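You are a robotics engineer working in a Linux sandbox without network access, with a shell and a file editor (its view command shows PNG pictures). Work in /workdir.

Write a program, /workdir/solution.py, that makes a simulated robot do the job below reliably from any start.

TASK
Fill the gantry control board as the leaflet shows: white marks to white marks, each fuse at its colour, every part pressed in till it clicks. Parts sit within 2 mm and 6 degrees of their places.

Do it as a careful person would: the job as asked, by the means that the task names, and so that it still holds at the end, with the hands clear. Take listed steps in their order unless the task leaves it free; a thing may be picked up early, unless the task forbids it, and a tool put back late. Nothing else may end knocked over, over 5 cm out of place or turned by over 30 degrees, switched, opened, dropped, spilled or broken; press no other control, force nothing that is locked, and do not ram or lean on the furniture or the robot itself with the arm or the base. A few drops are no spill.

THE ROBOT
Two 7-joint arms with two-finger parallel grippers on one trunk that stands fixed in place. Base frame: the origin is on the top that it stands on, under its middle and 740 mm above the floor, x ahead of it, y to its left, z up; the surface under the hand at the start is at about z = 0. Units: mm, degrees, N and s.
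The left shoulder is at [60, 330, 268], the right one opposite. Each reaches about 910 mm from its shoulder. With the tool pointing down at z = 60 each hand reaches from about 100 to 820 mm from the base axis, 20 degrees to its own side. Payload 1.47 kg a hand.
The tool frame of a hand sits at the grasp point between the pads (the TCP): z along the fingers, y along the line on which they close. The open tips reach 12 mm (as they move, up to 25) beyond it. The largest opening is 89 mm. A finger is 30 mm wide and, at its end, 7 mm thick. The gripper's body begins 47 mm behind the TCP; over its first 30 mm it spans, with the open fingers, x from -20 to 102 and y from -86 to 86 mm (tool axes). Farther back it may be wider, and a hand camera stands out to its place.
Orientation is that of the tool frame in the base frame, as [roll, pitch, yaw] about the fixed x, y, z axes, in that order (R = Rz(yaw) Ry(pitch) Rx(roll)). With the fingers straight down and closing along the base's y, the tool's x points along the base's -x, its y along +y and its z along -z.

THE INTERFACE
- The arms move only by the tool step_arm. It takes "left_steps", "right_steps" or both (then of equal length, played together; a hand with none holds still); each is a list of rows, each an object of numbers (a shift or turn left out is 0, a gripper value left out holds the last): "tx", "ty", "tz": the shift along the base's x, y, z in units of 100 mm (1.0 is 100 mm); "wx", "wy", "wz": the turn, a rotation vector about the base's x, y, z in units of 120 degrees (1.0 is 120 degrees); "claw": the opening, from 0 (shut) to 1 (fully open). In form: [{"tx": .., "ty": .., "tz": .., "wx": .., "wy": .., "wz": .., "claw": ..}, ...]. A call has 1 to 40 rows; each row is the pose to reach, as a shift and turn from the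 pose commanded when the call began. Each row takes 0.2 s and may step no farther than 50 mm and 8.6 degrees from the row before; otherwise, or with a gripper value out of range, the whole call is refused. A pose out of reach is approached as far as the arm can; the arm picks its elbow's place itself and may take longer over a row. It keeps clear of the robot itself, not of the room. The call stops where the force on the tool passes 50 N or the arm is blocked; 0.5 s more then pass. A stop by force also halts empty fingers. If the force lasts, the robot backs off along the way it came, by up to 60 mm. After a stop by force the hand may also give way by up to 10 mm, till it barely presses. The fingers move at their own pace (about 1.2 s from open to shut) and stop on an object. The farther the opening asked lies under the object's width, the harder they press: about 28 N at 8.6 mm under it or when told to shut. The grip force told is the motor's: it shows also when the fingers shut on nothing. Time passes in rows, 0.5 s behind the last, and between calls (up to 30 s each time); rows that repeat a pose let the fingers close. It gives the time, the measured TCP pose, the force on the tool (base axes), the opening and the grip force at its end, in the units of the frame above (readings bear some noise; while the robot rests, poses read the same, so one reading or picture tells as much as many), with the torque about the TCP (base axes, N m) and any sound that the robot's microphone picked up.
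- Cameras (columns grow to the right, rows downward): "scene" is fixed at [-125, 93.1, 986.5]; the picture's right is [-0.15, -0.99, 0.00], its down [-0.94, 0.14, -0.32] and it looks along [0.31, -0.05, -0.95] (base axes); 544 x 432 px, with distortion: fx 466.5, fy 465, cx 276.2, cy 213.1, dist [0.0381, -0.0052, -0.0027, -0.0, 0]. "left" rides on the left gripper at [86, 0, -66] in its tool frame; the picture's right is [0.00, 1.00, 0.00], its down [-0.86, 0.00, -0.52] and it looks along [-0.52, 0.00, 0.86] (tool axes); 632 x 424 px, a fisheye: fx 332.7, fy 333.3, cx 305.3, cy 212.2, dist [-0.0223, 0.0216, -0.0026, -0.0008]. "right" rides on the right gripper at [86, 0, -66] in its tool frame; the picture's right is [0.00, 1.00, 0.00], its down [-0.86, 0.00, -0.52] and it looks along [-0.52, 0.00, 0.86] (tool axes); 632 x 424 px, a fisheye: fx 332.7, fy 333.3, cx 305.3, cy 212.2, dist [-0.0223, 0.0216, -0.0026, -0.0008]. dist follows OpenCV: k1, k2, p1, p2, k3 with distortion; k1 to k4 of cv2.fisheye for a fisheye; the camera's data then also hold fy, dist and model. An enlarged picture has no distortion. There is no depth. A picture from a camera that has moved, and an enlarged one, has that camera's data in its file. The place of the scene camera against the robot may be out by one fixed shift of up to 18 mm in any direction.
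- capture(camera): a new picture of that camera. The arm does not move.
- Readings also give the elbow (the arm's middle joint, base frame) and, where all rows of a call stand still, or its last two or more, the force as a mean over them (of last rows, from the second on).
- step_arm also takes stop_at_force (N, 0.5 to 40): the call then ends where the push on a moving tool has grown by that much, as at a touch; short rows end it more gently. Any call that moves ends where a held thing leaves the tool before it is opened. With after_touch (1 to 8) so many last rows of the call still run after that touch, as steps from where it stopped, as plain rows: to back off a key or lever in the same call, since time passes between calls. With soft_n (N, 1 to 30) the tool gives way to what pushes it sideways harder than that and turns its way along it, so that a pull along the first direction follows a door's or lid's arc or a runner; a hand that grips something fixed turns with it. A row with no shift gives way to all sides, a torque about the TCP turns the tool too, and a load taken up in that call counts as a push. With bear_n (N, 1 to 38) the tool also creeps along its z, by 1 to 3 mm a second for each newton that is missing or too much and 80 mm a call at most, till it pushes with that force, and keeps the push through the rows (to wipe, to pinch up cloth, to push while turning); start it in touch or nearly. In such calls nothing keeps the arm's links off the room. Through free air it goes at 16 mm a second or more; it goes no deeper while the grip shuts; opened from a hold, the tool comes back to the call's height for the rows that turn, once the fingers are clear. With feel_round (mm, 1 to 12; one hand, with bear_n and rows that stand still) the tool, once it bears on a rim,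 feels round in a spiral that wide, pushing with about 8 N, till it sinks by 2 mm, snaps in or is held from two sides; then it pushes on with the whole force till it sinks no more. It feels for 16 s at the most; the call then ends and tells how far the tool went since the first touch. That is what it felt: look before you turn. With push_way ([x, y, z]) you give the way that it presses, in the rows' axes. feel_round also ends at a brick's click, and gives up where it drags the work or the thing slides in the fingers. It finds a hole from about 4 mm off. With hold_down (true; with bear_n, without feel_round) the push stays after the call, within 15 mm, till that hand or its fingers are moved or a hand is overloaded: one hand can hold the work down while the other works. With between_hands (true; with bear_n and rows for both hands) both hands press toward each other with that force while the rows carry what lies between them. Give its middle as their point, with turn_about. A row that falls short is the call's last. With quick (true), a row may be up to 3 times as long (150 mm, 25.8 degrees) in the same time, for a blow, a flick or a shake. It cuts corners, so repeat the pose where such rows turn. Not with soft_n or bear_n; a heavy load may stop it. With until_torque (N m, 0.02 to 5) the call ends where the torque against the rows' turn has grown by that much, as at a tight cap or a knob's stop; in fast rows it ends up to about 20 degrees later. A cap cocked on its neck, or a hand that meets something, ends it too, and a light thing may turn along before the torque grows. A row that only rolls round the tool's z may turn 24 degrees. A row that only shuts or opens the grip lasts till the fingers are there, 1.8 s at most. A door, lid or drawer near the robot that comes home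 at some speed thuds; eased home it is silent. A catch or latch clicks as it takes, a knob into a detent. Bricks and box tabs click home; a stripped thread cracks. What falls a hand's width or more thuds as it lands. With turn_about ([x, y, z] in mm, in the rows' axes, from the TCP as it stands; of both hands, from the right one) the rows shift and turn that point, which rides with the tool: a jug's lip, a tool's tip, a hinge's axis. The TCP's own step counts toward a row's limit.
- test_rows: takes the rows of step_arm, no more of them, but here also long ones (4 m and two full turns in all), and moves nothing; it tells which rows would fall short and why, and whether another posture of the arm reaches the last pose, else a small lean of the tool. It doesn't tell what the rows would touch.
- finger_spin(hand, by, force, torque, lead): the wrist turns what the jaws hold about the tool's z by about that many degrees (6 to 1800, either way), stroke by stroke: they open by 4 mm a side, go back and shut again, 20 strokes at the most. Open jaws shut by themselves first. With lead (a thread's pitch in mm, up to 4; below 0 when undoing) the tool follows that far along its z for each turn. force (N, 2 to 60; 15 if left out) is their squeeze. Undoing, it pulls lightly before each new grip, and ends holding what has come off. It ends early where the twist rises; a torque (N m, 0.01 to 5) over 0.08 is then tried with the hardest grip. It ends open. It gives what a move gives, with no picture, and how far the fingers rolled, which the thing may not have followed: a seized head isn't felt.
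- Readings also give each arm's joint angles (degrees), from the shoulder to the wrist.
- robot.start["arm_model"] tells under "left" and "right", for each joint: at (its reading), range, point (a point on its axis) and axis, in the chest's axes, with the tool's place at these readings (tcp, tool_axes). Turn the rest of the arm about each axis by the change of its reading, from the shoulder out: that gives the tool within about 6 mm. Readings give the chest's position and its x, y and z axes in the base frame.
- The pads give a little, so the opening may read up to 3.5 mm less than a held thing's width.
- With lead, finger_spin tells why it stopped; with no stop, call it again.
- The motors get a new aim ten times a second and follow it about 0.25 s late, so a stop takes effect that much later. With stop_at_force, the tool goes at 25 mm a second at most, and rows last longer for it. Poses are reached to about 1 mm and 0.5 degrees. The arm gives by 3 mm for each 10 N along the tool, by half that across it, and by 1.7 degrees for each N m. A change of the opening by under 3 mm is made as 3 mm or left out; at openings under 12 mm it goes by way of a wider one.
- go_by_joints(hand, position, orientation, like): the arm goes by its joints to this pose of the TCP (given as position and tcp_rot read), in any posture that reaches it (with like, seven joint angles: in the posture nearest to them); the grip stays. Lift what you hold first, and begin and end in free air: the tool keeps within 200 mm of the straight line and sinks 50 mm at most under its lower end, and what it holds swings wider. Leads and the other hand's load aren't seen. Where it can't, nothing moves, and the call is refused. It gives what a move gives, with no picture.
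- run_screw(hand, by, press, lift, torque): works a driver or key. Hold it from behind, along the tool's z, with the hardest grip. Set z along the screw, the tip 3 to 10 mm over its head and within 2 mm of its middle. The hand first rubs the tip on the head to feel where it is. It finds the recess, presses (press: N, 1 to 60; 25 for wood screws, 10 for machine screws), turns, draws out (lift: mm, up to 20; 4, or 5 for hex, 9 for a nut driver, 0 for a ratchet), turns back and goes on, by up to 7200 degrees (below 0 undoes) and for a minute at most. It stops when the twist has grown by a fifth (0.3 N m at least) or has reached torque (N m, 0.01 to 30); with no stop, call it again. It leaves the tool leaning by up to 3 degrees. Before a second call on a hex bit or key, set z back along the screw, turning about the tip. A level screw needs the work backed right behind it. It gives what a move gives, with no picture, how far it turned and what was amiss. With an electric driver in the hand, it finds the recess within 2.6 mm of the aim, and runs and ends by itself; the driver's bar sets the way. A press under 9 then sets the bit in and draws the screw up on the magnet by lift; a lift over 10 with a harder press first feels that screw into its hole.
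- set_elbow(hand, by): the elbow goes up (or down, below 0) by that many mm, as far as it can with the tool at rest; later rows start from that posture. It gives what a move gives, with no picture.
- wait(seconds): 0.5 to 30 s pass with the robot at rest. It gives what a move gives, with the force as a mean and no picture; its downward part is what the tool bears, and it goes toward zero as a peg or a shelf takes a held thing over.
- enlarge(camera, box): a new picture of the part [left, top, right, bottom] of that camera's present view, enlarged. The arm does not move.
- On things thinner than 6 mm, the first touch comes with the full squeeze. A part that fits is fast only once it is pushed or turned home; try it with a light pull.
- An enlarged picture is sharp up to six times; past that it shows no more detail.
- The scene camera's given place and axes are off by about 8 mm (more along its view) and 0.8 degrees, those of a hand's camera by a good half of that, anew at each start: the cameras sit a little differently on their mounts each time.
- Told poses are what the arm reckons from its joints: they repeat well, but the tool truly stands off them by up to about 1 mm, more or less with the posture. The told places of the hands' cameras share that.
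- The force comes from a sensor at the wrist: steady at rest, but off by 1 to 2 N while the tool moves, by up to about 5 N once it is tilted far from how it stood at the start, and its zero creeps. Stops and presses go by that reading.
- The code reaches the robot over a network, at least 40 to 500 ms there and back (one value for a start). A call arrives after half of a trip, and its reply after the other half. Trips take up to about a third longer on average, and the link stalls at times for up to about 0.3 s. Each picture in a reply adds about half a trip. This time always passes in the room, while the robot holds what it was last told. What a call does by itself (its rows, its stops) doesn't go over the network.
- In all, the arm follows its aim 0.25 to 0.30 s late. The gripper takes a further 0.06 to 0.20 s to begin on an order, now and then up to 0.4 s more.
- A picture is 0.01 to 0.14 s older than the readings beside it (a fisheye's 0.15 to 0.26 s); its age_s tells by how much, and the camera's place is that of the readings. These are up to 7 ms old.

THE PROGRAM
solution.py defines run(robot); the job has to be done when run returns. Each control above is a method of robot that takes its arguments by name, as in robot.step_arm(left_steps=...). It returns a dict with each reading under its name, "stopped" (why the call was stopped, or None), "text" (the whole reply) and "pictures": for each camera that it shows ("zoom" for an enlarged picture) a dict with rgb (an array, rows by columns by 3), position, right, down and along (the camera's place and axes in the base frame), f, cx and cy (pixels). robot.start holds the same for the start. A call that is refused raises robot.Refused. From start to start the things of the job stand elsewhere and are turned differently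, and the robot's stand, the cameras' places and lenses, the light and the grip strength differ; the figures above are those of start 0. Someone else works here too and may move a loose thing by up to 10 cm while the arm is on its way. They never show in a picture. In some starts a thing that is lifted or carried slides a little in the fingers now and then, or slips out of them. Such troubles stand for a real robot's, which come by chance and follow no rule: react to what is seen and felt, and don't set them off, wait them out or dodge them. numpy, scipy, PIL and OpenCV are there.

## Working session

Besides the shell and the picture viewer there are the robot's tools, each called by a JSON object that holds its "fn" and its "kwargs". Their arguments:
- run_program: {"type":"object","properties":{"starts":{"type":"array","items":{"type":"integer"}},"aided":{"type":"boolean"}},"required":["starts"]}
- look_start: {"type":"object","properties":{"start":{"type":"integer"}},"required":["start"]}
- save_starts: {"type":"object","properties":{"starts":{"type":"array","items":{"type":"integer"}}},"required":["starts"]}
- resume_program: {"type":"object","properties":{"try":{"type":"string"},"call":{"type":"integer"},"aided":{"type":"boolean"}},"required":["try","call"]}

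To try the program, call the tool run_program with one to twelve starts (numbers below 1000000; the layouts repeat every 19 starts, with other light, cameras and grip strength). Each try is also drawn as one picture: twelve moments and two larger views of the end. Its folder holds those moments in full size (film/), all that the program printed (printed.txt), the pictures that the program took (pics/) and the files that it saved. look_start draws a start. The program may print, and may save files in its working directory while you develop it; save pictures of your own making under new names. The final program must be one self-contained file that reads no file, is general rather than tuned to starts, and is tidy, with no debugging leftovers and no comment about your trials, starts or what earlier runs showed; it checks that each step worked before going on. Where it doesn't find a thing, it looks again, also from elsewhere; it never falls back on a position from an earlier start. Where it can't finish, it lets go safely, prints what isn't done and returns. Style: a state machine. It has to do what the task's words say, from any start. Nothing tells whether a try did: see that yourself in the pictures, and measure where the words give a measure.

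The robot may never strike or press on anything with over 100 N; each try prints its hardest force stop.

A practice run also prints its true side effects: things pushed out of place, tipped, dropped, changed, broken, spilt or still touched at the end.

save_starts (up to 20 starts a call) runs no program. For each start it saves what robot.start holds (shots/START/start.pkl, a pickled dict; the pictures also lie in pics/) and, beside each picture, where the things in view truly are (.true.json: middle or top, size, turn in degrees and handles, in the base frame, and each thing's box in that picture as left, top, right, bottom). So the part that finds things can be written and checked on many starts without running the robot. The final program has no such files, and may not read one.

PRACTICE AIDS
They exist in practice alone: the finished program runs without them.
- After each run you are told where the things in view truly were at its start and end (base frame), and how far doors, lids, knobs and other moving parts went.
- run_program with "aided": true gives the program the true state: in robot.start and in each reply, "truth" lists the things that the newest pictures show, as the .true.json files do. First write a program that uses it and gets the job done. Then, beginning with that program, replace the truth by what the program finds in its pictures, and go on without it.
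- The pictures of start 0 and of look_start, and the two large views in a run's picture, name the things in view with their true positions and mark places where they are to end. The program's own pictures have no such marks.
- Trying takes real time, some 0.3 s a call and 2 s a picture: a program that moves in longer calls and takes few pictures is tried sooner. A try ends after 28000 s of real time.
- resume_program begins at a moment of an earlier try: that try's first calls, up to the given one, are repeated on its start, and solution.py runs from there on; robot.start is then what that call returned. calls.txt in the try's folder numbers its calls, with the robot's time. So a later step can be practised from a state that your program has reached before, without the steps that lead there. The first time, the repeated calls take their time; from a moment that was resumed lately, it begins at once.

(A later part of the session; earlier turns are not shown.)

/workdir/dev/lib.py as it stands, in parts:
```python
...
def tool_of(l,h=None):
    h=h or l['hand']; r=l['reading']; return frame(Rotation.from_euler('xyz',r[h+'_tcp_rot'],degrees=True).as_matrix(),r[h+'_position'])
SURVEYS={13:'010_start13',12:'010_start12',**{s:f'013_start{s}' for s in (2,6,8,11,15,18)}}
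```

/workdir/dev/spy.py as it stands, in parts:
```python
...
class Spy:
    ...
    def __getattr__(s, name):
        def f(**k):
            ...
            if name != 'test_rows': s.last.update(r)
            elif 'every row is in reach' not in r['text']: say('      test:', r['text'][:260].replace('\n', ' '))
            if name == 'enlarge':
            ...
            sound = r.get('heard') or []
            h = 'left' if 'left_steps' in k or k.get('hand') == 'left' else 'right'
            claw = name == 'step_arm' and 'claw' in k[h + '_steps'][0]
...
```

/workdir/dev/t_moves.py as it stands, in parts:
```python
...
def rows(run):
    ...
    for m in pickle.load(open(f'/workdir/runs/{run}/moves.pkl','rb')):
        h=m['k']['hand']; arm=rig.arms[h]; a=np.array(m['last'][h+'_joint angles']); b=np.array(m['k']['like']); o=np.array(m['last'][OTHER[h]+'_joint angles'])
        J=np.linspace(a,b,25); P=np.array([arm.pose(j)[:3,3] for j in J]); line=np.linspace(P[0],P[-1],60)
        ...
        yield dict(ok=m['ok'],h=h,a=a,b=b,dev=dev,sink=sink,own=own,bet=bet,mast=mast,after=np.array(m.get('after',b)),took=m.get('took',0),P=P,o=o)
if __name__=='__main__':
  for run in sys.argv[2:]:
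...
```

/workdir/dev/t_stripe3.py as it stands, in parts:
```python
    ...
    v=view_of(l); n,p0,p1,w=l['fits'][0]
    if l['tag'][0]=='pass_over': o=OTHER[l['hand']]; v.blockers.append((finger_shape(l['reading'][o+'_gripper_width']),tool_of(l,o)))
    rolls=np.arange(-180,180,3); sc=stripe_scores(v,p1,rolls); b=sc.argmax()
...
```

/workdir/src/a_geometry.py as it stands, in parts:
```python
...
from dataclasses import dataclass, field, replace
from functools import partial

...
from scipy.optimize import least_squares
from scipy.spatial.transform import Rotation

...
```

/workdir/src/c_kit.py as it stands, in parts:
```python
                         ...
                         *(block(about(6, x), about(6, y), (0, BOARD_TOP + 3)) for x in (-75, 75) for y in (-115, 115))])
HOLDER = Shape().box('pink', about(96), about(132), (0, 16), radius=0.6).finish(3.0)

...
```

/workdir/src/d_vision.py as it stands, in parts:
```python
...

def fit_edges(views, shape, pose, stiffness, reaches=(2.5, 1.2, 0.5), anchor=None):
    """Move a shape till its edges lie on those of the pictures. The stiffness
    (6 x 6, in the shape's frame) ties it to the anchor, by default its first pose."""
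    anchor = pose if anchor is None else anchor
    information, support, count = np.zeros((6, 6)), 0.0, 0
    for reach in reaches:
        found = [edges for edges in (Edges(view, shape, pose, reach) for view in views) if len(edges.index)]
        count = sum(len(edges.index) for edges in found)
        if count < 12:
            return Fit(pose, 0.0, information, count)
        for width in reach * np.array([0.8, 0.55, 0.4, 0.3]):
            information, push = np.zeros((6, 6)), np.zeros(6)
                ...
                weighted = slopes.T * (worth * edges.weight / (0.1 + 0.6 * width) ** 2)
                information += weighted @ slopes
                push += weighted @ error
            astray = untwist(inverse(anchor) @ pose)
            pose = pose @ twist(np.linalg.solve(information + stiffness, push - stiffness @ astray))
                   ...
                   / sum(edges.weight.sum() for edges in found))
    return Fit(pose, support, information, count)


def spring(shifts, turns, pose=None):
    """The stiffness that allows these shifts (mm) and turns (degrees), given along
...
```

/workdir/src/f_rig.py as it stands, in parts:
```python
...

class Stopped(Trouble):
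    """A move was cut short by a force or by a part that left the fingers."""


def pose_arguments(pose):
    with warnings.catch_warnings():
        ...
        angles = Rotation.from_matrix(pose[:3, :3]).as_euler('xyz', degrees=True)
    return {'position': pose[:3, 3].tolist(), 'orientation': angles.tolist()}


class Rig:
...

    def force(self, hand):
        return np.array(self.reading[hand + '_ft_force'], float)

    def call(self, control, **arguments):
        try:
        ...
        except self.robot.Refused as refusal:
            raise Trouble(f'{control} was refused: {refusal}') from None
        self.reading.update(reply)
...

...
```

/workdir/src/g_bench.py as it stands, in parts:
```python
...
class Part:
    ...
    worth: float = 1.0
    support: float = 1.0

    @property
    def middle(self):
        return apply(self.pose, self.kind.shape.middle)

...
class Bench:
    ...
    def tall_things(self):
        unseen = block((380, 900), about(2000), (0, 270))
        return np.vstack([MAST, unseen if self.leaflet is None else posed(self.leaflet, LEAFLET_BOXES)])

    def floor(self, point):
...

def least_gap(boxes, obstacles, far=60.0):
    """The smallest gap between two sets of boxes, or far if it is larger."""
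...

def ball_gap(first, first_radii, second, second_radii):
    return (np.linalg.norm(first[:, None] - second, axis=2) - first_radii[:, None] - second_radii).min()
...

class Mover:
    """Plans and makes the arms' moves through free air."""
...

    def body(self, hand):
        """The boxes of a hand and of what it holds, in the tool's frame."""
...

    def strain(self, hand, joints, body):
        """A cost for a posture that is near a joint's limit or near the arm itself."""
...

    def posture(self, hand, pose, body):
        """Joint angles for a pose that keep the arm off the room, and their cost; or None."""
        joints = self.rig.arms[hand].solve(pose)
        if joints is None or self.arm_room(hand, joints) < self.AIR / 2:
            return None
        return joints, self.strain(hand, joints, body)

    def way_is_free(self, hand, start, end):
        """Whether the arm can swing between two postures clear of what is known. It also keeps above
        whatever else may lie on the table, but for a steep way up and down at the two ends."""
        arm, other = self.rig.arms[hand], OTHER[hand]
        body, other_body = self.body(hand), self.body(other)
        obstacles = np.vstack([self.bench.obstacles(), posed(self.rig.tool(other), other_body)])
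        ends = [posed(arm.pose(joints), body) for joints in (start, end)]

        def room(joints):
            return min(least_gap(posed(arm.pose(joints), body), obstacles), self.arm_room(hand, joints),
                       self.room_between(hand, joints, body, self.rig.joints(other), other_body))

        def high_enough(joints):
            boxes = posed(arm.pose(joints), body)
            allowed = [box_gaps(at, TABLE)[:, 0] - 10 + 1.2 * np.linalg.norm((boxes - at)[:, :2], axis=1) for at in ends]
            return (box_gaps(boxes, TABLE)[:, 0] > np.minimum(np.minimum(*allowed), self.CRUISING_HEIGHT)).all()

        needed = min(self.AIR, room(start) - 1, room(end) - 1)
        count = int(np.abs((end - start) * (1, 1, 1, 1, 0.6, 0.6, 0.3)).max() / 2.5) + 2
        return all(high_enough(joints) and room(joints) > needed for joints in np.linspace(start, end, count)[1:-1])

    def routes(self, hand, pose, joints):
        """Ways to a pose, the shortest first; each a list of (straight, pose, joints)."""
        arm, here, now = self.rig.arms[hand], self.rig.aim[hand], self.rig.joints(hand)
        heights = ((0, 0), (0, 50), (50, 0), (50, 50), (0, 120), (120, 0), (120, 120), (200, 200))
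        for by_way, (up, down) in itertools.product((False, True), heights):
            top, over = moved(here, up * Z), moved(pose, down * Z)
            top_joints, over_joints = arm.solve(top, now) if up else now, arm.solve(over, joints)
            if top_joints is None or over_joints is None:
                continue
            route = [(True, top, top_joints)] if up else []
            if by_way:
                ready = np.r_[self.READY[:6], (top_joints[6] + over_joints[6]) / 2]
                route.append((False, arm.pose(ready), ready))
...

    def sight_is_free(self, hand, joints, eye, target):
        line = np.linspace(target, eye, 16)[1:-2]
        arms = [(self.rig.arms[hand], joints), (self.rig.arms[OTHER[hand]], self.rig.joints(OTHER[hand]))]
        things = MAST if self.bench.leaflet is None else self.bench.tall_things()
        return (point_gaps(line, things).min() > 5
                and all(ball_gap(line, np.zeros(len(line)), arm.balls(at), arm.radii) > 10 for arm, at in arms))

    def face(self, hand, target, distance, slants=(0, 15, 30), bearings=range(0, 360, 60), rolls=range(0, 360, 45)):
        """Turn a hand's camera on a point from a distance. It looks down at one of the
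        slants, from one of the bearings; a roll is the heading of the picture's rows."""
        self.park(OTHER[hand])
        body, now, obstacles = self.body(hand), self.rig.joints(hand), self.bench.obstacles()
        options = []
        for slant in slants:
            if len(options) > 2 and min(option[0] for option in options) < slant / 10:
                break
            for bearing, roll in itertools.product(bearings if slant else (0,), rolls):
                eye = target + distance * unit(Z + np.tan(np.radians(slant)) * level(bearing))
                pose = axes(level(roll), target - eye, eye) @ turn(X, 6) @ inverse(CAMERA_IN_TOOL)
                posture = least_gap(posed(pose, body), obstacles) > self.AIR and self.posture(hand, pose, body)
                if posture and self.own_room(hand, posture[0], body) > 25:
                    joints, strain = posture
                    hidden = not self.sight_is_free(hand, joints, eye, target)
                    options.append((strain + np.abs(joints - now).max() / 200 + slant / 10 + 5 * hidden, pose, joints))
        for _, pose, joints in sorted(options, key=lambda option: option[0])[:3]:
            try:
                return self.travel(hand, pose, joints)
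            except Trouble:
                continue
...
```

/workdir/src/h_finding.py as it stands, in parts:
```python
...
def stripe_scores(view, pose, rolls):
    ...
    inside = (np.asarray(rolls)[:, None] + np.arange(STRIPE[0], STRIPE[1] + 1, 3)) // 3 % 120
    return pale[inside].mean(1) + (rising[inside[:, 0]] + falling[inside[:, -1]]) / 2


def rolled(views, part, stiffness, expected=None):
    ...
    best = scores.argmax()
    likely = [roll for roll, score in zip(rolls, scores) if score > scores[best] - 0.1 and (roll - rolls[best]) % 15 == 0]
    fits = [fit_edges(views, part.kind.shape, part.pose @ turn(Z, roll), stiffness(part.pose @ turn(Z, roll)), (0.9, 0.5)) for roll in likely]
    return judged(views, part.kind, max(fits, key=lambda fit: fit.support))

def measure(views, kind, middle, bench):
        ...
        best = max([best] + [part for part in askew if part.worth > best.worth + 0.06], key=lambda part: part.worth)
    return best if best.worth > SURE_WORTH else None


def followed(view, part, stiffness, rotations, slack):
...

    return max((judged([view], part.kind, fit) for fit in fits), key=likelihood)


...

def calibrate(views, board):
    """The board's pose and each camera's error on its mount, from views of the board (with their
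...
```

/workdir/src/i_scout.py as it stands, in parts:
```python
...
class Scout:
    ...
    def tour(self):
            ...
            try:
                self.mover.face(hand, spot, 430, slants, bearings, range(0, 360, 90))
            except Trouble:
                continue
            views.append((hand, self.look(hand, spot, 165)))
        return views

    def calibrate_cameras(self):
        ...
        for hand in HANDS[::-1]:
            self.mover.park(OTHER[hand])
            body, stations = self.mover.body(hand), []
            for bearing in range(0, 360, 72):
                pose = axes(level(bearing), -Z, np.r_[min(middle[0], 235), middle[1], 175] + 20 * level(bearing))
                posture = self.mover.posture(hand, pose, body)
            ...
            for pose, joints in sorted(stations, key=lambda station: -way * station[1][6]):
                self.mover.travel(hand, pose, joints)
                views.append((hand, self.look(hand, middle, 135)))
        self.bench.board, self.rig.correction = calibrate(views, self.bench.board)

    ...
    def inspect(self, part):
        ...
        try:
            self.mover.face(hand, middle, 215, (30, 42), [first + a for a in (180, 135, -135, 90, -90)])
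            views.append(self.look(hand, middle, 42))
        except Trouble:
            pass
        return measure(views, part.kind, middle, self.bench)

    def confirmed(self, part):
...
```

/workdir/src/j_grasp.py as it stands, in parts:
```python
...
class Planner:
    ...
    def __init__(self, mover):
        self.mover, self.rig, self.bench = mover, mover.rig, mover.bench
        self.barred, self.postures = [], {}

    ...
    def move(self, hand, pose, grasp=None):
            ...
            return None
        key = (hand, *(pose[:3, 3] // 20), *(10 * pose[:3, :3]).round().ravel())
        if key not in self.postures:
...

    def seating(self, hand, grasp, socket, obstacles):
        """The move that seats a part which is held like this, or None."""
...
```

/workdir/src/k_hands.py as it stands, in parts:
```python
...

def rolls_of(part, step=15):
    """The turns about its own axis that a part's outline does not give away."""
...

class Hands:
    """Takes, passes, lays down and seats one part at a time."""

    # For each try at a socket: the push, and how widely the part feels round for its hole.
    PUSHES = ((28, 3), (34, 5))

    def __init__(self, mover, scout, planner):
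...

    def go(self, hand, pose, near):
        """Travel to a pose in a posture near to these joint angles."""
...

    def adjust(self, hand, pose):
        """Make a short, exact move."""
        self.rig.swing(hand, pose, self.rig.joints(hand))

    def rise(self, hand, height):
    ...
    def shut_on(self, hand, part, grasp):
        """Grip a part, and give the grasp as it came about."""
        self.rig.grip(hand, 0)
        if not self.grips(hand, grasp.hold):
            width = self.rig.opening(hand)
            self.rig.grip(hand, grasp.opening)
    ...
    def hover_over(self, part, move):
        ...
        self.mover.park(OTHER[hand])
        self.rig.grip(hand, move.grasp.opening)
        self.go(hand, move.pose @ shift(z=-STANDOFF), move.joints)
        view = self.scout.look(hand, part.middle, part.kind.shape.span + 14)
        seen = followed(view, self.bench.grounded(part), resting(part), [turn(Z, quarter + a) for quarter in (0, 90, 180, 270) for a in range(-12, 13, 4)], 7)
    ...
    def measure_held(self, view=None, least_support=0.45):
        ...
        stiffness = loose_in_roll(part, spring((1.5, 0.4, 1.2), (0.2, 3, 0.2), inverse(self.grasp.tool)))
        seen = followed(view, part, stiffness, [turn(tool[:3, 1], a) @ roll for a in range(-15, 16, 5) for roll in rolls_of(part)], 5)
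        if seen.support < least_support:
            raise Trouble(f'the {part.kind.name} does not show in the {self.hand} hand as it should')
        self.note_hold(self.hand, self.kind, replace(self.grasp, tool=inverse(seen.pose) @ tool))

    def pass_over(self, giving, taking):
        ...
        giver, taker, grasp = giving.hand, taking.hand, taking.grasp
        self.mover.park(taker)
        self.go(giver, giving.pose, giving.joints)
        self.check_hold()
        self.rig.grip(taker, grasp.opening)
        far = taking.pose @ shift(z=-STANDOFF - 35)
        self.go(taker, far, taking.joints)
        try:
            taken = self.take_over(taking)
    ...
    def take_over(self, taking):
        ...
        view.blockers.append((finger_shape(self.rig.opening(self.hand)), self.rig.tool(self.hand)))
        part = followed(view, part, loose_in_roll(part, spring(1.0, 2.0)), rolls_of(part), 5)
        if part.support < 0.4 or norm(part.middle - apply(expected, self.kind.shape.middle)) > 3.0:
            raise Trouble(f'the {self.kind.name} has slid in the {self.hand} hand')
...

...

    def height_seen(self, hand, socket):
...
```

```bash
cd /workdir; cp -r src /tmp/src_before; cat > /tmp/e.py <<'E'
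import sys; sys.path.insert(0,'dev')
from ed import *
sub('src/a_geometry.py','from functools import partial','from functools import lru_cache, partial')
sub('src/a_geometry.py','from scipy.spatial.transform','from scipy.sparse.csgraph import dijkstra\nfrom scipy.spatial.transform')
# ---- vision
sub('src/d_vision.py','''                information += weighted @ slopes
                push += weighted @ error
''','''                seen, pull = weighted @ slopes, weighted @ error
                # A shape's apparent size tells its distance only roughly.
                doubt = np.r_[0.15 / shape.span * (shape.middle - apply(inverse(pose), edges.view.eye)), 0, 0, 0]
                tied = seen @ doubt
                information += seen - np.outer(tied, tied) / (1 + doubt @ tied)
                push += pull - tied * (doubt @ pull) / (1 + doubt @ tied)
''')
sub('src/d_vision.py','''    support: float
    information: np.ndarray
    count: int
''','''    support: float
''')
sub('src/d_vision.py','''def fit_edges(views, shape, pose, stiffness, reaches=(2.5, 1.2, 0.5), anchor=None):
    """Move a shape till its edges lie on those of the pictures. The stiffness
    (6 x 6, in the shape's frame) ties it to the anchor, by default its first pose."""
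    anchor = pose if anchor is None else anchor
    information, support, count = np.zeros((6, 6)), 0.0, 0
''','''def fit_edges(views, shape, pose, stiffness, reaches=(2.5, 1.2, 0.5)):
    """Move a shape till its edges lie on those of the pictures. The
    stiffness (6 x 6, in the shape's frame) ties it to its first pose."""
    anchor, support = pose, 0.0
''')
sub('src/d_vision.py','''        count = sum(len(edges.index) for edges in found)
        if count < 12:
            return Fit(pose, 0.0, information, count)
''','''        if sum(len(edges.index) for edges in found) < 12:
            return Fit(pose, 0.0)
''')
sub('src/d_vision.py','    return Fit(pose, support, information, count)','    return Fit(pose, support)')
between('src/d_vision.py','def spring(',None,'''def turned_stiffness(stiffness, pose):
    """A stiffness as it is for a shape that has this pose in the stiffness's frame."""
    both = np.kron(np.eye(2), pose[:3, :3])
    return both.T @ stiffness @ both


def spring(shifts, turns, pose=np.eye(4)):
    """The stiffness that allows these shifts (mm) and turns (degrees), given along
    the axes of a frame in which the shape has this pose."""
    return turned_stiffness(np.diag(1.0 / np.r_[np.broadcast_to(shifts, 3), np.broadcast_to(turns, 3)] ** 2), pose)
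''')
sub('src/h_finding.py','''    return pale[inside].mean(1) + (rising[inside[:, 0]] + falling[inside[:, -1]]) / 2
''','''    broken = np.maximum(np.maximum(rising, falling), 0)[inside[:, 3:-3]].max(1)
    return pale[inside].mean(1) + (rising[inside[:, 0]] + falling[inside[:, -1]]) / 2 - broken
''')
sub('src/h_finding.py','''    likely = [roll for roll, score in zip(rolls, scores) if score > scores[best] - 0.1 and (roll - rolls[best]) % 15 == 0]
    fits = [fit_edges(views, part.kind.shape, part.pose @ turn(Z, roll), stiffness(part.pose @ turn(Z, roll)), (0.9, 0.5)) for roll in likely]
''','''    likely = [turn(Z, roll) for roll in rolls[(scores > scores[best] - 0.1) & ((rolls - rolls[best]) % 15 == 0)]]
    fits = [fit_edges(views, part.kind.shape, part.pose @ roll, turned_stiffness(stiffness, roll), (0.9, 0.5)) for roll in likely]
''')
sub('src/h_finding.py','''    return best if best.worth > SURE_WORTH else None
''','''    if kind.round:
        best = rolled(views, best, loose_in_roll(best, spring(1, 2)))
    return best if best.worth > SURE_WORTH else None
''')
sub('src/h_finding.py','''    return max((judged([view], part.kind, fit) for fit in fits), key=likelihood)
''','''    best = max((judged([view], part.kind, fit) for fit in fits), key=likelihood)
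    return rolled([view], best, stiffness, part.pose) if part.kind.round else best
''')
# ---- controls
sub('src/f_rig.py','''class Stopped(Trouble):''','''class Refusal(Trouble):
    """The robot would not make a move."""


class Stopped(Trouble):''')
sub('src/f_rig.py',"raise Trouble(f'{control} was refused","raise Refusal(f'{control} was refused")
between('src/f_rig.py','    def force(self, hand):','    def call(','')
# ---- bench and mover
sub('src/g_bench.py','''        unseen = block((380, 900), about(2000), (0, 270))
        return np.vstack([MAST, unseen if self.leaflet is None else posed(self.leaflet, LEAFLET_BOXES)])
''','''        leaflet = block((380, 900), about(2000), (0, 270)) if self.leaflet is None else posed(self.leaflet, LEAFLET_BOXES)
        return np.vstack([MAST, leaflet] + ([] if self.board is None else [posed(shift(*self.board[:3, 3]), SURROUNDINGS)]))
''')
sub('src/c_kit.py','''HOLDER = Shape()''','''# What the arms keep out of, measured from the board: the wall, and the work of others at both sides.
SURROUNDINGS = np.array([block((405, 600), about(3000), (0, 1500)),
                         block((150, 405), (390, 1500), (0, 270)), block((150, 405), (-1500, -480), (0, 270)),
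                         block((-400, 150), (600, 1500), (0, 160)), block((-400, 150), (-1500, -600), (0, 160))])
HOLDER = Shape()''')
between('src/g_bench.py','def least_gap(','def ball_gap(','''def gaps_to(boxes, obstacles, far):
    """The gap between a set of boxes and each obstacle, or far where it is larger."""
    near = (point_gaps(boxes[:, :3], obstacles) - np.linalg.norm(boxes[:, 3:6], axis=1)[:, None]) < far
    gaps = np.full(len(obstacles), float(far))
    if near.any():
        gaps[near.any(0)] = np.minimum(box_gaps(boxes[near.any(1)], obstacles[near.any(0)]).min(0), far)
    return gaps


def least_gap(boxes, obstacles, far=60.0):
    return gaps_to(boxes, obstacles, far).min()


''')
between('src/g_bench.py','class Mover:','    def body(','''OPEN_HAND = hand_boxes(FULL_OPENING)


class Mover:
    """Plans and makes the arms' moves through free air."""

    # An idle arm waits turned a little or far outward, whichever leaves the other one room.
    PARKED = np.array([[-20.0, -30, 0, 130, 0, 80, 0], [-100.0, -30, 0, 130, 0, 80, 0]])
    READY = np.array([30.0, -25, 0, 120, 0, 85, 0])
    AIR = 12.0
    CRUISING_HEIGHT = 60.0

    def __init__(self, rig, bench):
        self.rig, self.bench = rig, bench
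        self.held = {hand: None for hand in HANDS}
        self.postures = {}

''')
between('src/g_bench.py','    def strain(','    def sight_is_free(','''    def posture(self, hand, pose, body):
        """Joint angles for a pose while the other arm is parked, and a cost for how near
        they come to the joints' limits and the arms to each other; or None."""
        arm, key = self.rig.arms[hand], (hand, *(pose[:3, 3] // 20), *(10 * pose[:3, :3]).round().ravel())
        if key not in self.postures:
            self.postures[key] = arm.solve(pose)
        joints = None if self.postures[key] is None else arm.solve(pose, self.postures[key])
        if joints is None or self.arm_room(hand, joints) < self.AIR / 2:
            return None
        own = self.own_room(hand, joints, body)
        between = max(self.room_between(hand, joints, body, parked, OPEN_HAND) for parked in self.PARKED)
        if own < -10 or between < 2:
            return None
        spare = np.minimum(joints - arm.limits[:, 0], arm.limits[:, 1] - joints)
        cramped = np.maximum(0, 1 - spare / (30, 15, 30, 12, 30, 20, 35))
        tight = np.maximum(0, [(20 - own) / 10, (25 - between) / 10, min(25 - joints[5], 40) / 20])
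        return joints, 3 * cramped @ cramped + tight @ tight

    def way_test(self, hand, start, end):
        """A test of whether the arm can swing between two postures on its way from start to end. It has to
        keep off what is known, and above what else may lie about but for a steep way up and down."""
        arm, other = self.rig.arms[hand], OTHER[hand]
        body, other_body = self.body(hand), self.body(other)
        obstacles = np.vstack([self.bench.obstacles(), posed(self.rig.tool(other), other_body)])
        ends = [posed(arm.pose(joints), body) for joints in (start, end)]

        def room(joints):
            return np.r_[gaps_to(posed(arm.pose(joints), body), obstacles, self.AIR + 2),
                         self.arm_room(hand, joints), self.own_room(hand, joints, body),
                         self.room_between(hand, joints, body, self.rig.joints(other), other_body)]

        def high_enough(joints):
            boxes = posed(arm.pose(joints), body)
            allowed = [box_gaps(at, TABLE)[:, 0] - 10 + 1.2 * np.linalg.norm((boxes - at)[:, :2], axis=1) for at in ends]
            return (box_gaps(boxes, TABLE)[:, 0] > np.minimum(np.minimum(*allowed), self.CRUISING_HEIGHT)).all()

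        def is_free(first, second):
            count = int(np.abs((second - first) * (1, 1, 1, 1, 0.6, 0.6, 0.3)).max() / 2) + 3
            samples = np.linspace(first, second, count)[1:]
            return all((room(joints) > needed).all() and high_enough(joints) for k in (3, 1, 2, 0) for joints in samples[k::4])

        needed = np.minimum(np.minimum(room(start), room(end)) - 1, self.AIR)
        return is_free

    def stops_near(self, hand, pose, joints):
        """Poses, with their joint angles, that may lead into or out of a pose: above it, behind it and toward the open."""
        arm = self.rig.arms[hand]
        slant = Z + unit((arm.pose(self.READY) - pose)[:3, 3] * (1, 1, 0))
        poses = [moved(pose, way) for way in (50 * Z, 130 * Z, -60 * pose[:3, 2], 40 * slant, 100 * slant)]
        return [stop for stop in ((pose, arm.solve(pose, joints)) for pose in poses) if stop[1] is not None]

    def route(self, hand, pose, joints):
        """The quickest chain of stops, each a pose with its joint angles, that leads to a pose in free air."""
        arm, start = self.rig.arms[hand], (self.rig.aim[hand], self.rig.joints(hand))
        ready = [np.r_[first, self.READY[1:6], last] for first in (self.READY[0], -30) for last in (start[1][6], joints[6])]
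        stops = [start, *self.stops_near(hand, *start), *((arm.pose(at), at) for at in ready),
                 *self.stops_near(hand, pose, joints), (pose, joints)]
        angles = np.array([stop[1] for stop in stops])
        seconds = 1 + np.abs(angles[:, None] - angles).max(2) / 40
        test = self.way_test(hand, start[1], joints)
        is_free = lru_cache(None)(lambda a, b: test(angles[a], angles[b]))
        while True:
            before, chain = dijkstra(seconds, indices=0, return_predecessors=True)[1], [len(stops) - 1]
            while chain[0] > 0:
                chain.insert(0, before[chain[0]])
            if chain[0] < 0:
                raise Trouble(f'the {hand} hand has no free way to {pose[:3, 3].round()}')
            blocked = next((leg for leg in zip(chain, chain[1:]) if not is_free(*leg)), None)
            if blocked is None:
                return [stops[i] for i in chain[1:]]
            seconds[blocked] = np.inf

    def swing(self, hand, pose, joints):
        """Go one leg by the joints; in halves where it bends far or is refused, and a short piece then straight."""
        arm, now = self.rig.arms[hand], self.rig.joints(hand)
        path = np.array([arm.pose(at)[:3, 3] for at in np.linspace(now, joints, 13)])
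        chord = np.linspace(path[0], path[-1], 13)
        if np.linalg.norm(path - chord, axis=1).max() < 150 and path[:, 2].min() > chord[:, 2].min() - 30:
            try:
                return self.rig.swing(hand, pose, joints)
            except Refusal:
                if np.abs(joints - now).max() < 20:
                    if not self.rig.reaches(hand, pose):
                        raise
                    return self.rig.glide(hand, pose)
        self.swing(hand, arm.pose((now + joints) / 2), (now + joints) / 2)
        return self.swing(hand, pose, joints)

    def travel(self, hand, pose, joints):
        """Take a hand to a pose while the other arm stays where it is."""
        for stop in self.route(hand, pose, joints):
            self.swing(hand, *stop)

    def park(self, hand, joints=PARKED[0]):
        now = self.rig.joints(hand)
        joints = np.r_[joints[:6], np.clip(now[6], -60, 60)]
        if np.abs(now - joints).max() > 8:
            self.travel(hand, self.rig.arms[hand].pose(joints), joints)

    def go(self, hand, pose, joints):
        """Park the other arm out of the way, and take a hand to a pose."""
        other, body = OTHER[hand], self.body(hand)
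        parked = max(self.PARKED, key=lambda parked: min(self.room_between(hand, joints, body, parked, OPEN_HAND), 50)
                     - abs(parked[0] - self.rig.joints(other)[0]) / 20)
        try:
            self.park(other, parked)
        except Stopped:
            raise
        except Trouble:
            self.park(hand)
            self.park(other, parked)
        self.travel(hand, pose, joints)

''')
between('src/g_bench.py','    def sight_is_free(',None,'''    def sight_is_free(self, hand, joints, eye, target):
        line = np.linspace(target, eye, 16)[1:-2]
        arms = [(self.rig.arms[hand], joints), (self.rig.arms[OTHER[hand]], self.PARKED[0])]
        things = MAST if self.bench.leaflet is None else self.bench.tall_things()
        return (point_gaps(line, things).min() > 5
                and all(ball_gap(line, np.zeros(len(line)), arm.balls(at), arm.radii) > 10 for arm, at in arms))

    def face(self, hand, target, distance, slants=(0, 15, 30), bearings=range(0, 360, 60), rolls=range(0, 360, 45)):
        """Turn a hand's camera on a point from a distance. It looks down at one of the
        slants, from one of the bearings; a roll is the heading of the picture's rows."""
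        body, now, obstacles = self.body(hand), self.rig.joints(hand), self.bench.obstacles()
        options = []
        for slant in slants:
            if len(options) > 2 and min(option[0] for option in options) < slant / 10:
                break
            for bearing, roll in itertools.product(bearings if slant else (0,), rolls):
                eye = target + distance * unit(Z + np.tan(np.radians(slant)) * level(bearing))
                pose = axes(level(roll), target - eye, eye) @ turn(X, 6) @ inverse(CAMERA_IN_TOOL)
                posture = least_gap(posed(pose, body), obstacles) > self.AIR and self.posture(hand, pose, body)
                if posture and self.own_room(hand, posture[0], body) > 25:
                    joints, strain = posture
                    hidden = not self.sight_is_free(hand, joints, eye, target)
                    options.append((strain + np.abs(joints - now).max() / 200 + slant / 10 + 5 * hidden, pose, joints))
        for _, pose, joints in sorted(options, key=lambda option: option[0])[:3]:
            if works(self.go, hand, pose, joints):
                return
        raise Trouble(f'the {hand} camera cannot be turned on {target.round()}')
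''')
sub('src/g_bench.py','''        try:
            self.park(other, parked)
        except Stopped:
            raise
        except Trouble:
            self.park(hand)
''','''        if not works(self.park, other, parked):
            self.park(hand)
''')
sub('src/f_rig.py','''def pose_arguments(''','''def works(step, *arguments):
    """Try a step that has alternatives. A move that was cut short is still a trouble."""
    try:
        step(*arguments)
    except Stopped:
        raise
    except Trouble:
        return False
    return True


def pose_arguments(''')
# ---- scout
sub('src/i_scout.py','''            try:
                self.mover.face(hand, spot, 430, slants, bearings, range(0, 360, 90))
            except Trouble:
                continue
            views.append((hand, self.look(hand, spot, 165)))
''','''            if works(self.mover.face, hand, spot, 430, slants, bearings, range(0, 360, 90)):
                views.append((hand, self.look(hand, spot, 165)))
''')
sub('src/i_scout.py','''            self.mover.park(OTHER[hand])
            body, stations''','''            body, stations''')
sub('src/i_scout.py','''                self.mover.travel(hand, pose, joints)
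                views.append((hand, self.look(hand, middle, 135)))
''','''                if works(self.mover.go, hand, pose, joints):
                    views.append((hand, self.look(hand, middle, 135)))
''')
sub('src/i_scout.py','''        try:
            self.mover.face(hand, middle, 215, (30, 42), [first + a for a in (180, 135, -135, 90, -90)])
            views.append(self.look(hand, middle, 42))
        except Trouble:
            pass
''','''        if works(self.mover.face, hand, middle, 215, (30, 42), [first + a for a in (180, 135, -135, 90, -90)]):
            views.append(self.look(hand, middle, 42))
''')
# ---- planner
sub('src/j_grasp.py','self.barred, self.postures = [], {}','self.barred = []')
between('src/j_grasp.py','        key = (hand, *(pose','    def seating(','''        posture = self.mover.posture(hand, pose, hand_boxes(grasp.opening if grasp else 0))
        stretch = max(0, norm((pose[:3, 3] - self.rig.arms[hand].foot)[:2]) - 420) / 400
        return posture and Move(posture[1] + stretch, hand, pose, posture[0], grasp)

''')
# ---- hands
between('src/k_hands.py','def rolls_of(','class Hands:','')
sub('src/k_hands.py','''    # For each try at a socket: the push, and how widely the part feels round for its hole.
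    PUSHES = ((28, 3), (34, 5))
''','''    # For each try at a socket: how far toward the camera it begins, as the part's place is least sure
    # that way; the push; and how widely the part feels round for its hole.
    TRIES = ((0, 28, 3), (1.2, 28, 3), (-1.2, 34, 3), (0, 34, 5))
''')
between('src/k_hands.py','    def go(self, hand, pose, near):','    def adjust(','''    def short_of(self, move, way):
        """The hand, the pose and the joint angles of a move that is shifted some way."""
        pose = moved(move.pose, way)
        joints = self.rig.arms[move.hand].solve(pose, move.joints)
        if joints is None:
            raise Trouble(f'the {move.hand} arm has no posture for that pose')
        return move.hand, pose, joints

''')
sub('src/k_hands.py','''        self.rig.swing(hand, pose, self.rig.joints(hand))
''','''        self.mover.swing(hand, pose, self.rig.joints(hand))
''')
sub('src/k_hands.py','''        self.mover.park(OTHER[hand])
        self.rig.grip(hand, move.grasp.opening)
        self.go(hand, move.pose @ shift(z=-STANDOFF), move.joints)
''','''        self.rig.grip(hand, move.grasp.opening)
        self.mover.go(*self.short_of(move, -STANDOFF * move.pose[:3, 2]))
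''')
sub('src/k_hands.py','''[turn(tool[:3, 1], a) @ roll for a in range(-15, 16, 5) for roll in rolls_of(part)], 5)''','''[turn(tool[:3, 1], a) for a in range(-15, 16, 5)], 5)''')
sub('src/k_hands.py','''        self.note_hold(self.hand, self.kind, replace(self.grasp, tool=inverse(seen.pose) @ tool))
''','''        # Along the line of sight the old place is the surer one, unless the part has plainly slid.
        astray, ray = seen.middle - part.middle, unit(view.eye - part.middle)
        trust = max(0, 0.85 - abs(astray @ np.cross(ray, tool[:3, 1])) / 2)
        pose = moved(seen.pose, -trust * (astray @ ray) * ray)
        self.note_hold(self.hand, self.kind, replace(self.grasp, tool=inverse(pose) @ tool))
''')
sub('src/k_hands.py','''        self.mover.park(taker)
        self.go(giver, giving.pose, giving.joints)
''','''        self.mover.go(giver, giving.pose, giving.joints)
''')
sub('src/k_hands.py','''        far = taking.pose @ shift(z=-STANDOFF - 35)
        self.go(taker, far, taking.joints)
''','''        _, far, joints = self.short_of(taking, -(STANDOFF + 35) * taking.pose[:3, 2])
        self.mover.travel(taker, far, joints)
''')
sub('src/k_hands.py','''spring(1.0, 2.0)), rolls_of(part), 5)
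        if part.support < 0.4 or norm(part.middle - apply(expected, self.kind.shape.middle)) > 3.0:''','''spring(1.0, 2.0)), [np.eye(4)], 5)
        if part.support < 0.4 or norm(part.middle - apply(expected, self.kind.shape.middle)) > 3.0:''')
sub('src/k_hands.py','''        self.mover.park(OTHER[hand])
        self.go(hand, moved(move.pose, 35 * Z), move.joints)
''','''        self.mover.go(*self.short_of(move, 35 * Z))
''')
between('src/k_hands.py','    def sight_socket(','    def height_seen(','''    def sight_socket(self, socket, move, least_support=0.45):
        """The tool's pose that seats the held part, from one picture of it and the socket."""
        view = self.scout.look(self.hand, (self.held().middle + apply(self.bench.board, socket.seat[:3, 3])) / 2, 46)
        self.measure_held(view, least_support)
        seat = self.sight_board(view, self.held()) @ socket.seat
        goal = min((seat @ turn(Z, a) @ self.grasp.tool for a in self.kind.turns), key=lambda goal: gap(goal, move.pose)[1])
        if (np.array(gap(goal, move.pose)) > (6, 10)).any():
            self.rise(self.hand, 20)
            raise Trouble(f'the {self.kind.name} has shifted in the {self.hand} hand')
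        return goal

    def insert(self, socket, move):
        """Put the held part into a socket, press it and let go. Tells whether it clicked."""
        hand, pins = self.hand, -self.kind.shape.low[2]
        self.mover.go(*self.short_of(move, (pins + 10) * Z))
        goal = self.sight_socket(socket, move)
        for toward, force, search in self.TRIES:
            self.adjust(hand, moved(goal, (pins + 4) * Z))
            goal = self.sight_socket(socket, move)
            self.adjust(hand, moved(goal, (pins + 2.5) * Z + toward * unit(goal[:3, 0] * (1, 1, 0))))
            clicked = self.rig.bear(hand, force, 3, feel_round=search)
            if not clicked and (self.rig.tool(hand) - goal)[2, 3] < pins / 2:
                goal = self.sight_socket(socket, replace(move, pose=goal), 0.2)
            if clicked or (self.rig.tool(hand) - goal)[2, 3] < pins / 2:
                self.let_go(self.grasp.hold.width + 7)
                return clicked
            self.adjust(hand, moved(self.rig.tool(hand), 8 * Z))
        self.rise(hand, 20)
        raise Trouble(f'the {self.kind.name} does not enter {socket.name}')

''')
sub('src/k_hands.py','''        self.mover.park(OTHER[hand])
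        self.rig.grip(hand, 0)
        self.go(hand, moved(move.pose, 25 * Z), move.joints)
''','''        self.rig.grip(hand, 0)
        self.mover.go(*self.short_of(move, 25 * Z))
''')
E
python /tmp/e.py; grep -n "park(\|self.go(\|\.information\|\.count\|anchor=" src/*.py dev/spy.py; cd dev; python t_stripe3.py | awk '{print $1,$2,$4,$5,$7,$9,$11}' | column -c 180
```

```text
src/g_bench.py:215:    def park(self, hand, joints=PARKED[0]):
src/g_bench.py:227:            self.park(hand)
src/g_bench.py:228:            self.park(other, parked)bash: column: command not found
```

```bash
cd /workdir; python - <<'E'
import sys; sys.path.insert(0,'dev')
from lib import *
for s in (0,3,11):
    for k,t in true_parts(s): print(s,{a:b for a,b in t.items() if a not in('box',)})
E
```

```text
0 {'name': 'purple stepper driver', 'centre': [117.0, 226.0, 12.0], 'size': [20.0, 23.0, 23.0], 'yaw': -151.0, 'tilt': 0, 'foot_top_z': [0.0, 23.0]}
0 {'name': 'green terminal block', 'centre': [575.0, -215.0, 12.0], 'size': [22.0, 13.0, 24.0], 'yaw': 99.0, 'tilt': 0, 'foot_top_z': [0.0, 24.0]}
0 {'name': 'purple stepper driver', 'centre': [84.0, 151.0, 12.0], 'size': [20.0, 23.0, 23.0], 'yaw': -47.0, 'tilt': 0, 'foot_top_z': [0.0, 23.0]}
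0 {'name': 'green terminal block', 'centre': [249.0, -136.0, 12.0], 'size': [22.0, 13.0, 24.0], 'yaw': 177.0, 'tilt': 0, 'foot_top_z': [0.0, 24.0]}
0 {'name': 'purple stepper driver', 'centre': [259.0, 252.0, 12.0], 'size': [20.0, 23.0, 23.0], 'yaw': -65.0, 'tilt': 0, 'foot_top_z': [0.0, 23.0]}
0 {'name': 'green terminal block', 'centre': [399.0, -85.0, 7.0], 'size': [22.0, 13.0, 24.0], 'yaw': 83.0, 'tilt': 90, 'foot_top_z': [0.0, 13.0]}
0 {'name': 'red fuse', 'centre': [149.0, -100.0, 3.0], 'size': [5.0, 19.0, 20.0], 'yaw': 109.0, 'tilt': 90, 'foot_top_z': [0.0, 5.0]}
0 {'name': 'blue fuse', 'centre': [161.0, -231.0, 3.0], 'size': [5.0, 19.0, 20.0], 'yaw': 3.0, 'tilt': 90, 'foot_top_z': [0.0, 5.0]}
0 {'name': 'yellow fuse', 'centre': [466.0, -212.0, 3.0], 'size': [5.0, 19.0, 20.0], 'yaw': -87.0, 'tilt': 90, 'foot_top_z': [0.0, 5.0]}
0 {'name': 'black relay', 'centre': [344.0, 241.0, 18.0], 'size': [27.0, 27.0, 35.0], 'yaw': -160.0, 'tilt': 0, 'foot_top_z': [0.0, 35.0]}
0 {'name': 'black relay', 'centre': [147.0, 31.0, 18.0], 'size': [27.0, 27.0, 35.0], 'yaw': 35.0, 'tilt': 0, 'foot_top_z': [0.0, 35.0]}
0 {'name': 'blue processor module', 'centre': [403.0, -5.0, 10.0], 'size': [22.0, 50.0, 19.0], 'yaw': -108.0, 'tilt': 0, 'foot_top_z': [0.0, 19.0]}
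0 {'name': 'brown capacitor', 'centre': [410.0, -118.0, 9.0], 'size': [18.0, 18.0, 39.0], 'yaw': -81.0, 'tilt': 90, 'foot_top_z': [0.0, 18.0]}
3 {'name': 'purple stepper driver', 'centre': [441.0, 289.0, 12.0], 'size': [20.0, 23.0, 23.0], 'yaw': -100.0, 'tilt': 0, 'foot_top_z': [0.0, 23.0]}
3 {'name': 'green terminal block', 'centre': [391.0, 22.0, 12.0], 'size': [22.0, 13.0, 24.0], 'yaw': -139.0, 'tilt': 0, 'foot_top_z': [0.0, 24.0]}
3 {'name': 'purple stepper driver', 'centre': [124.0, 221.0, 12.0], 'size': [20.0, 23.0, 23.0], 'yaw': 46.0, 'tilt': 0, 'foot_top_z': [0.0, 23.0]}
3 {'name': 'green terminal block', 'centre': [372.0, -113.0, 7.0], 'size': [22.0, 13.0, 24.0], 'yaw': -177.0, 'tilt': 90, 'foot_top_z': [0.0, 13.0]}
3 {'name': 'purple stepper driver', 'centre': [183.0, 56.0, 12.0], 'size': [20.0, 23.0, 23.0], 'yaw': -152.0, 'tilt': 0, 'foot_top_z': [0.0, 23.0]}
3 {'name': 'green terminal block', 'centre': [382.0, -160.0, 12.0], 'size': [22.0, 13.0, 24.0], 'yaw': 168.0, 'tilt': 0, 'foot_top_z': [0.0, 24.0]}
3 {'name': 'red fuse', 'centre': [244.0, 48.0, 15.0], 'size': [5.0, 19.0, 20.0], 'yaw': 84.0, 'tilt': 90, 'foot_top_z': [12.0, 18.0]}
3 {'name': 'blue fuse', 'centre': [434.0, -15.0, 3.0], 'size': [5.0, 19.0, 20.0], 'yaw': -148.0, 'tilt': 90, 'foot_top_z': [0.0, 5.0]}
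3 {'name': 'yellow fuse', 'centre': [237.0, -132.0, 10.0], 'size': [5.0, 19.0, 20.0], 'yaw': 159.0, 'tilt': 90, 'foot_top_z': [0.0, 19.0]}
3 {'name': 'black relay', 'centre': [370.0, 276.0, 18.0], 'size': [27.0, 27.0, 35.0], 'yaw': -155.0, 'tilt': 0, 'foot_top_z': [0.0, 35.0]}
3 {'name': 'black relay', 'centre': [184.0, 131.0, 18.0], 'size': [27.0, 27.0, 35.0], 'yaw': 30.0, 'tilt': 0, 'foot_top_z': [0.0, 35.0]}
3 {'name': 'blue processor module', 'centre': [28.0, 139.0, 10.0], 'size': [22.0, 50.0, 19.0], 'yaw': 153.0, 'tilt': 0, 'foot_top_z': [0.0, 19.0]}
3 {'name': 'brown capacitor', 'centre': [406.0, -267.0, 9.0], 'size': [18.0, 18.0, 39.0], 'yaw': -91.0, 'tilt': 90, 'foot_top_z': [0.0, 18.0]}
11 {'name': 'purple stepper driver', 'centre': [354.0, 202.0, 12.0], 'size': [20.0, 23.0, 23.0], 'yaw': -26.0, 'tilt': 0, 'foot_top_z': [0.0, 23.0]}
11 {'name': 'green terminal block', 'centre': [474.0, -51.0, 12.0], 'size': [22.0, 13.0, 24.0], 'yaw': -173.0, 'tilt': 0, 'foot_top_z': [0.0, 24.0]}
11 {'name': 'purple stepper driver', 'centre': [503.0, 283.0, 12.0], 'size': [20.0, 23.0, 23.0], 'yaw': -67.0, 'tilt': 0, 'foot_top_z': [0.0, 23.0]}
11 {'name': 'green terminal block', 'centre': [491.0, -273.0, 12.0], 'size': [22.0, 13.0, 24.0], 'yaw': 93.0, 'tilt': 0, 'foot_top_z': [0.0, 24.0]}
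11 {'name': 'purple stepper driver', 'centre': [247.0, -29.0, 12.0], 'size': [20.0, 23.0, 23.0], 'yaw': -146.0, 'tilt': 0, 'foot_top_z': [0.0, 23.0]}
11 {'name': 'green terminal block', 'centre': [396.0, -304.0, 12.0], 'size': [22.0, 13.0, 24.0], 'yaw': 160.0, 'tilt': 0, 'foot_top_z': [0.0, 24.0]}
11 {'name': 'red fuse', 'centre': [480.0, -141.0, 3.0], 'size': [5.0, 19.0, 20.0], 'yaw': -176.0, 'tilt': 90, 'foot_top_z': [0.0, 5.0]}
11 {'name': 'blue fuse', 'centre': [545.0, -214.0, 3.0], 'size': [5.0, 19.0, 20.0], 'yaw': 23.0, 'tilt': 90, 'foot_top_z': [0.0, 5.0]}
11 {'name': 'yellow fuse', 'centre': [375.0, -194.0, 19.0], 'size': [5.0, 19.0, 20.0], 'yaw': -88.0, 'tilt': 0, 'foot_top_z': [10.0, 29.0]}
11 {'name': 'black relay', 'centre': [179.0, 64.0, 18.0], 'size': [27.0, 27.0, 35.0], 'yaw': 93.0, 'tilt': 0, 'foot_top_z': [0.0, 35.0]}
11 {'name': 'black relay', 'centre': [113.0, 258.0, 18.0], 'size': [27.0, 27.0, 35.0], 'yaw': -75.0, 'tilt': 0, 'foot_top_z': [0.0, 35.0]}
11 {'name': 'blue processor module', 'centre': [223.0, 299.0, 10.0], 'size': [22.0, 50.0, 19.0], 'yaw': 61.0, 'tilt': 0, 'foot_top_z': [0.0, 19.0]}
11 {'name': 'brown capacitor', 'centre': [233.0, 1.0, 9.0], 'size': [18.0, 18.0, 39.0], 'yaw': 60.0, 'tilt': 90, 'foot_top_z': [-3.0, 21.0]}
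```

```bash
cd /workdir/dev; cat > t_kin.py <<'E'
"""the whole job on a kinematic stand-in for the robot, with true places instead of vision"""
from lib import *
import traceback
def true_bench(s):
    T=truth(s); N={t['name']:t for t in T}
    off=np.array(N['white puzzle piece']['centre'][:2])-(380,-368) if 'white puzzle piece' in N else np.array(N['dark output flange']['centre'][:2])-(302,550)
    board=shift(*(off+(295,40))); h=N['pink parts holder']
    holder=shift(*h['centre'][:2])@turn(Z,h['yaw']+90)
    if 'control board leaflet' in N: l=N['control board leaflet']; leaflet=shift(*l['centre'][:2])@turn(Z,wrap(2*(l['yaw']+90))/2)@shift(-96)
    else: leaflet=board@shift(185,0)
    parts=[]
    for k,t in true_parts(s):
        R=turn(Z,t['yaw']+90)
        if t['tilt']>45: R=R@(turn(X,90) if 'fuse' in k.name else turn(Y,90))
        p=about_middle(k.shape,R,t['centre']); low=apply(p,k.shape.hull)[:,2].min(); f=max(t['foot_top_z'][0],0)
        parts.append(Part(k,moved(p,(f-low)*Z),.9))
    return board,leaflet,holder,parts
class Fake:
    class Refused(Exception): pass
    def __init__(s,n):
        s.start=pickle.load(open(f'/workdir/shots/{n}/start.pkl','rb')); s.arms={h:Arm(h,s.start) for h in HANDS}
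        s.j={h:np.array(s.start[h+'_joint angles'],float) for h in HANDS}; s.w={h:88. for h in HANDS}; s.t=0; s.job=None; s.worst={}
        s.p={h:s.arms[h].pose(s.j[h]) for h in HANDS}
    def reply(s):
        r={'stopped':None,'time':s.t}
        for h in HANDS:
            a=pose_arguments(s.p[h]); r.update({h+'_position':a['position'],h+'_tcp_rot':a['orientation'],h+'_joint angles':s.j[h].tolist(),h+'_gripper_width':s.w[h]})
        return r
    def clear(s,h,j):
        m=s.job.mover; b=hand_boxes(s.w[h]); return min(m.room_between(h,j,b,s.j[OTHER[h]],hand_boxes(s.w[OTHER[h]]))+3,m.own_room(h,j,b)+13)
    def go_by_joints(s,hand,position,orientation,like):
        pose=frame(Rotation.from_euler('xyz',orientation,degrees=True).as_matrix(),position); j=s.arms[hand].solve(pose,like)
        if j is None: j=np.array(like) if gap(s.arms[hand].pose(like),pose)[0]<1 else None
        if j is None or min(s.clear(hand,x) for x in np.linspace(s.j[hand],j,12))<0: print('      refused',hand,np.round(position)); raise s.Refused('no way')
        s.t+=1+np.abs(j-s.j[hand]).max()/42; s.j[hand]=j; s.p[hand]=pose; return s.reply()
    def play(s,k):
        h='left' if 'left_steps' in k else 'right'; j=s.j[h]; pose=s.p[h]
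        for row in k[h+'_steps']:
            v=np.array([row.get(a,0) for a in ('tx','ty','tz','wx','wy','wz')])*np.repeat((100,120),3); d=twist(v)
            if not v.any(): continue
            pose=frame(d[:3,:3]@s.p[h][:3,:3],s.p[h][:3,3]+v[:3]); j=s.arms[h].solve(pose,j)
            if j is None or s.clear(h,j)<0: return h,None,None
        return h,j,pose
    def test_rows(s,**k): return {'text':'every row is in reach' if s.play(k)[1] is not None else 'short'}
    def step_arm(s,**k):
        h,j,pose=s.play(k); s.t+=.5+.2*len(k[h+'_steps'])
        if j is not None: s.j[h],s.p[h]=j,pose
        c=k[h+'_steps'][0].get('claw')
        if c is not None: s.w[h]=c*89 or s.width; s.t+=.8
        return s.reply()
def simulate(n,verbose=False):
    robot=Fake(n); job=robot.job=Job(robot); board,leaflet,holder,parts=true_bench(n); b=job.bench; H=job.hands; log=[]
    def survey():
        if b.board is None:
            for hand,spot in Scout.TILES:
                if not works(job.mover.face,hand,spot,430,(0,15,30),range(0,360,60),range(0,360,90)): log.append(f'  no tile {hand} {spot}')
            b.board=board; looks=[]
            job.scout.look=lambda h,*a: looks.append(h); globals()['calibrate']=lambda v,bd:(bd,job.rig.correction); import lib; lib.calibrate=globals()['calibrate']
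            job.scout.calibrate_cameras(); log.append(f'  stations {looks.count("left")}+{looks.count("right")} t={robot.t:.0f}')
            b.leaflet,b.holder,b.loose=leaflet,holder,parts
    job.scout.survey=survey
    import lib
    lib.measure=lambda views,kind,middle,bench:(len(views)<2 and log.append('  one view only'),next(replace(p) for p in b.loose if norm(p.middle-middle)<1))[1]
    job.scout.look=lambda *a:None
    def hover(part,move):
        job.rig.grip(move.hand,move.grasp.opening); job.mover.go(*H.short_of(move,-STANDOFF*move.pose[:3,2])); robot.width=move.grasp.hold.width
        log.append(f'  {job.socket.name:9} {part.middle.round()} {move.hand} cost {move.cost:.1f} tilt {lean(-move.pose[:3,2]):.0f} A{move.grasp.contact():.0f} +{move.grasp.opening-move.grasp.hold.width:.0f} other j1 {robot.j[OTHER[move.hand]][0]:.0f}'+(' spare' if move.grasp.hold.spare else '')); return part
    H.hover_over=hover; H.measure_held=lambda *a:None; H.sight_socket=lambda so,move,*a:move.pose; H.height_in=lambda so:0
    def take(taking):
        H.adjust(taking.hand,taking.pose@shift(z=-STANDOFF)); H.close_in(taking.hand,taking.pose); robot.width=taking.grasp.hold.width; log[-1]+=' PASS'; return H.shut_on(taking.hand,H.held(),taking.grasp)
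    H.take_over=take
    def bear(hand,*a,**k): job.rig.glide(hand,job.move.pose); return True
    job.rig.bear=bear
    old=H.lay_down
    def lay(m):
        p=old(m); log[-1]+=' LAY'; k=p.kind
        if lean(p.pose[:3,2])<50: p.pose=axes(p.pose[:3,0],Z,p.pose[:3,3])
        return b.grounded(p) if False else replace(p,pose=moved(p.pose,-apply(p.pose,k.shape.hull)[:,2].min()*Z))
    H.lay_down=lay
    t=time.time(); job.run()
    print(f'== {n}: {len(job.done)} done, robot {robot.t:.0f} s, cpu {time.time()-t:.0f} s')
    for l in log:
        if verbose or not('cost' in l) or float(l.split('cost ')[1].split()[0])>8 or 'LAY' in l: print(l)
    sys.stdout.flush()
if __name__=='__main__':
    for n in eval(sys.argv[1]): simulate(n,len(sys.argv)>2)
E
OMP_NUM_THREADS=1 timeout 500 python t_kin.py '[0,1]' v
```

```text
Traceback (most recent call last):
  File "/workdir/dev/t_kin.py", line 86, in <module>
    for n in eval(sys.argv[1]): simulate(n,len(sys.argv)>2)
                                ~~~~~~~~^^^^^^^^^^^^^^^^^^^
  File "/workdir/dev/t_kin.py", line 80, in simulate
    t=time.time(); job.run()
                   ~~~~~~~^^
  File "/workdir/src/l_job.py", line 31, in run
    state = state()
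  File "/workdir/src/l_job.py", line 67, in locate
    self.part = self.scout.confirmed(self.part)
                ~~~~~~~~~~~~~~~~~~~~^^^^^^^^^^^
  File "/workdir/src/i_scout.py", line 131, in confirmed
    seen, trusted = part if plain else self.inspect(part), part in self.bench.loose
                                       ~~~~~~~~~~~~^^^^^^
  File "/workdir/src/i_scout.py", line 122, in inspect
    first = heading(views[0].eye - middle)
                    ^^^^^^^^^^^^
AttributeError: 'NoneType' object has no attribute 'eye'
```

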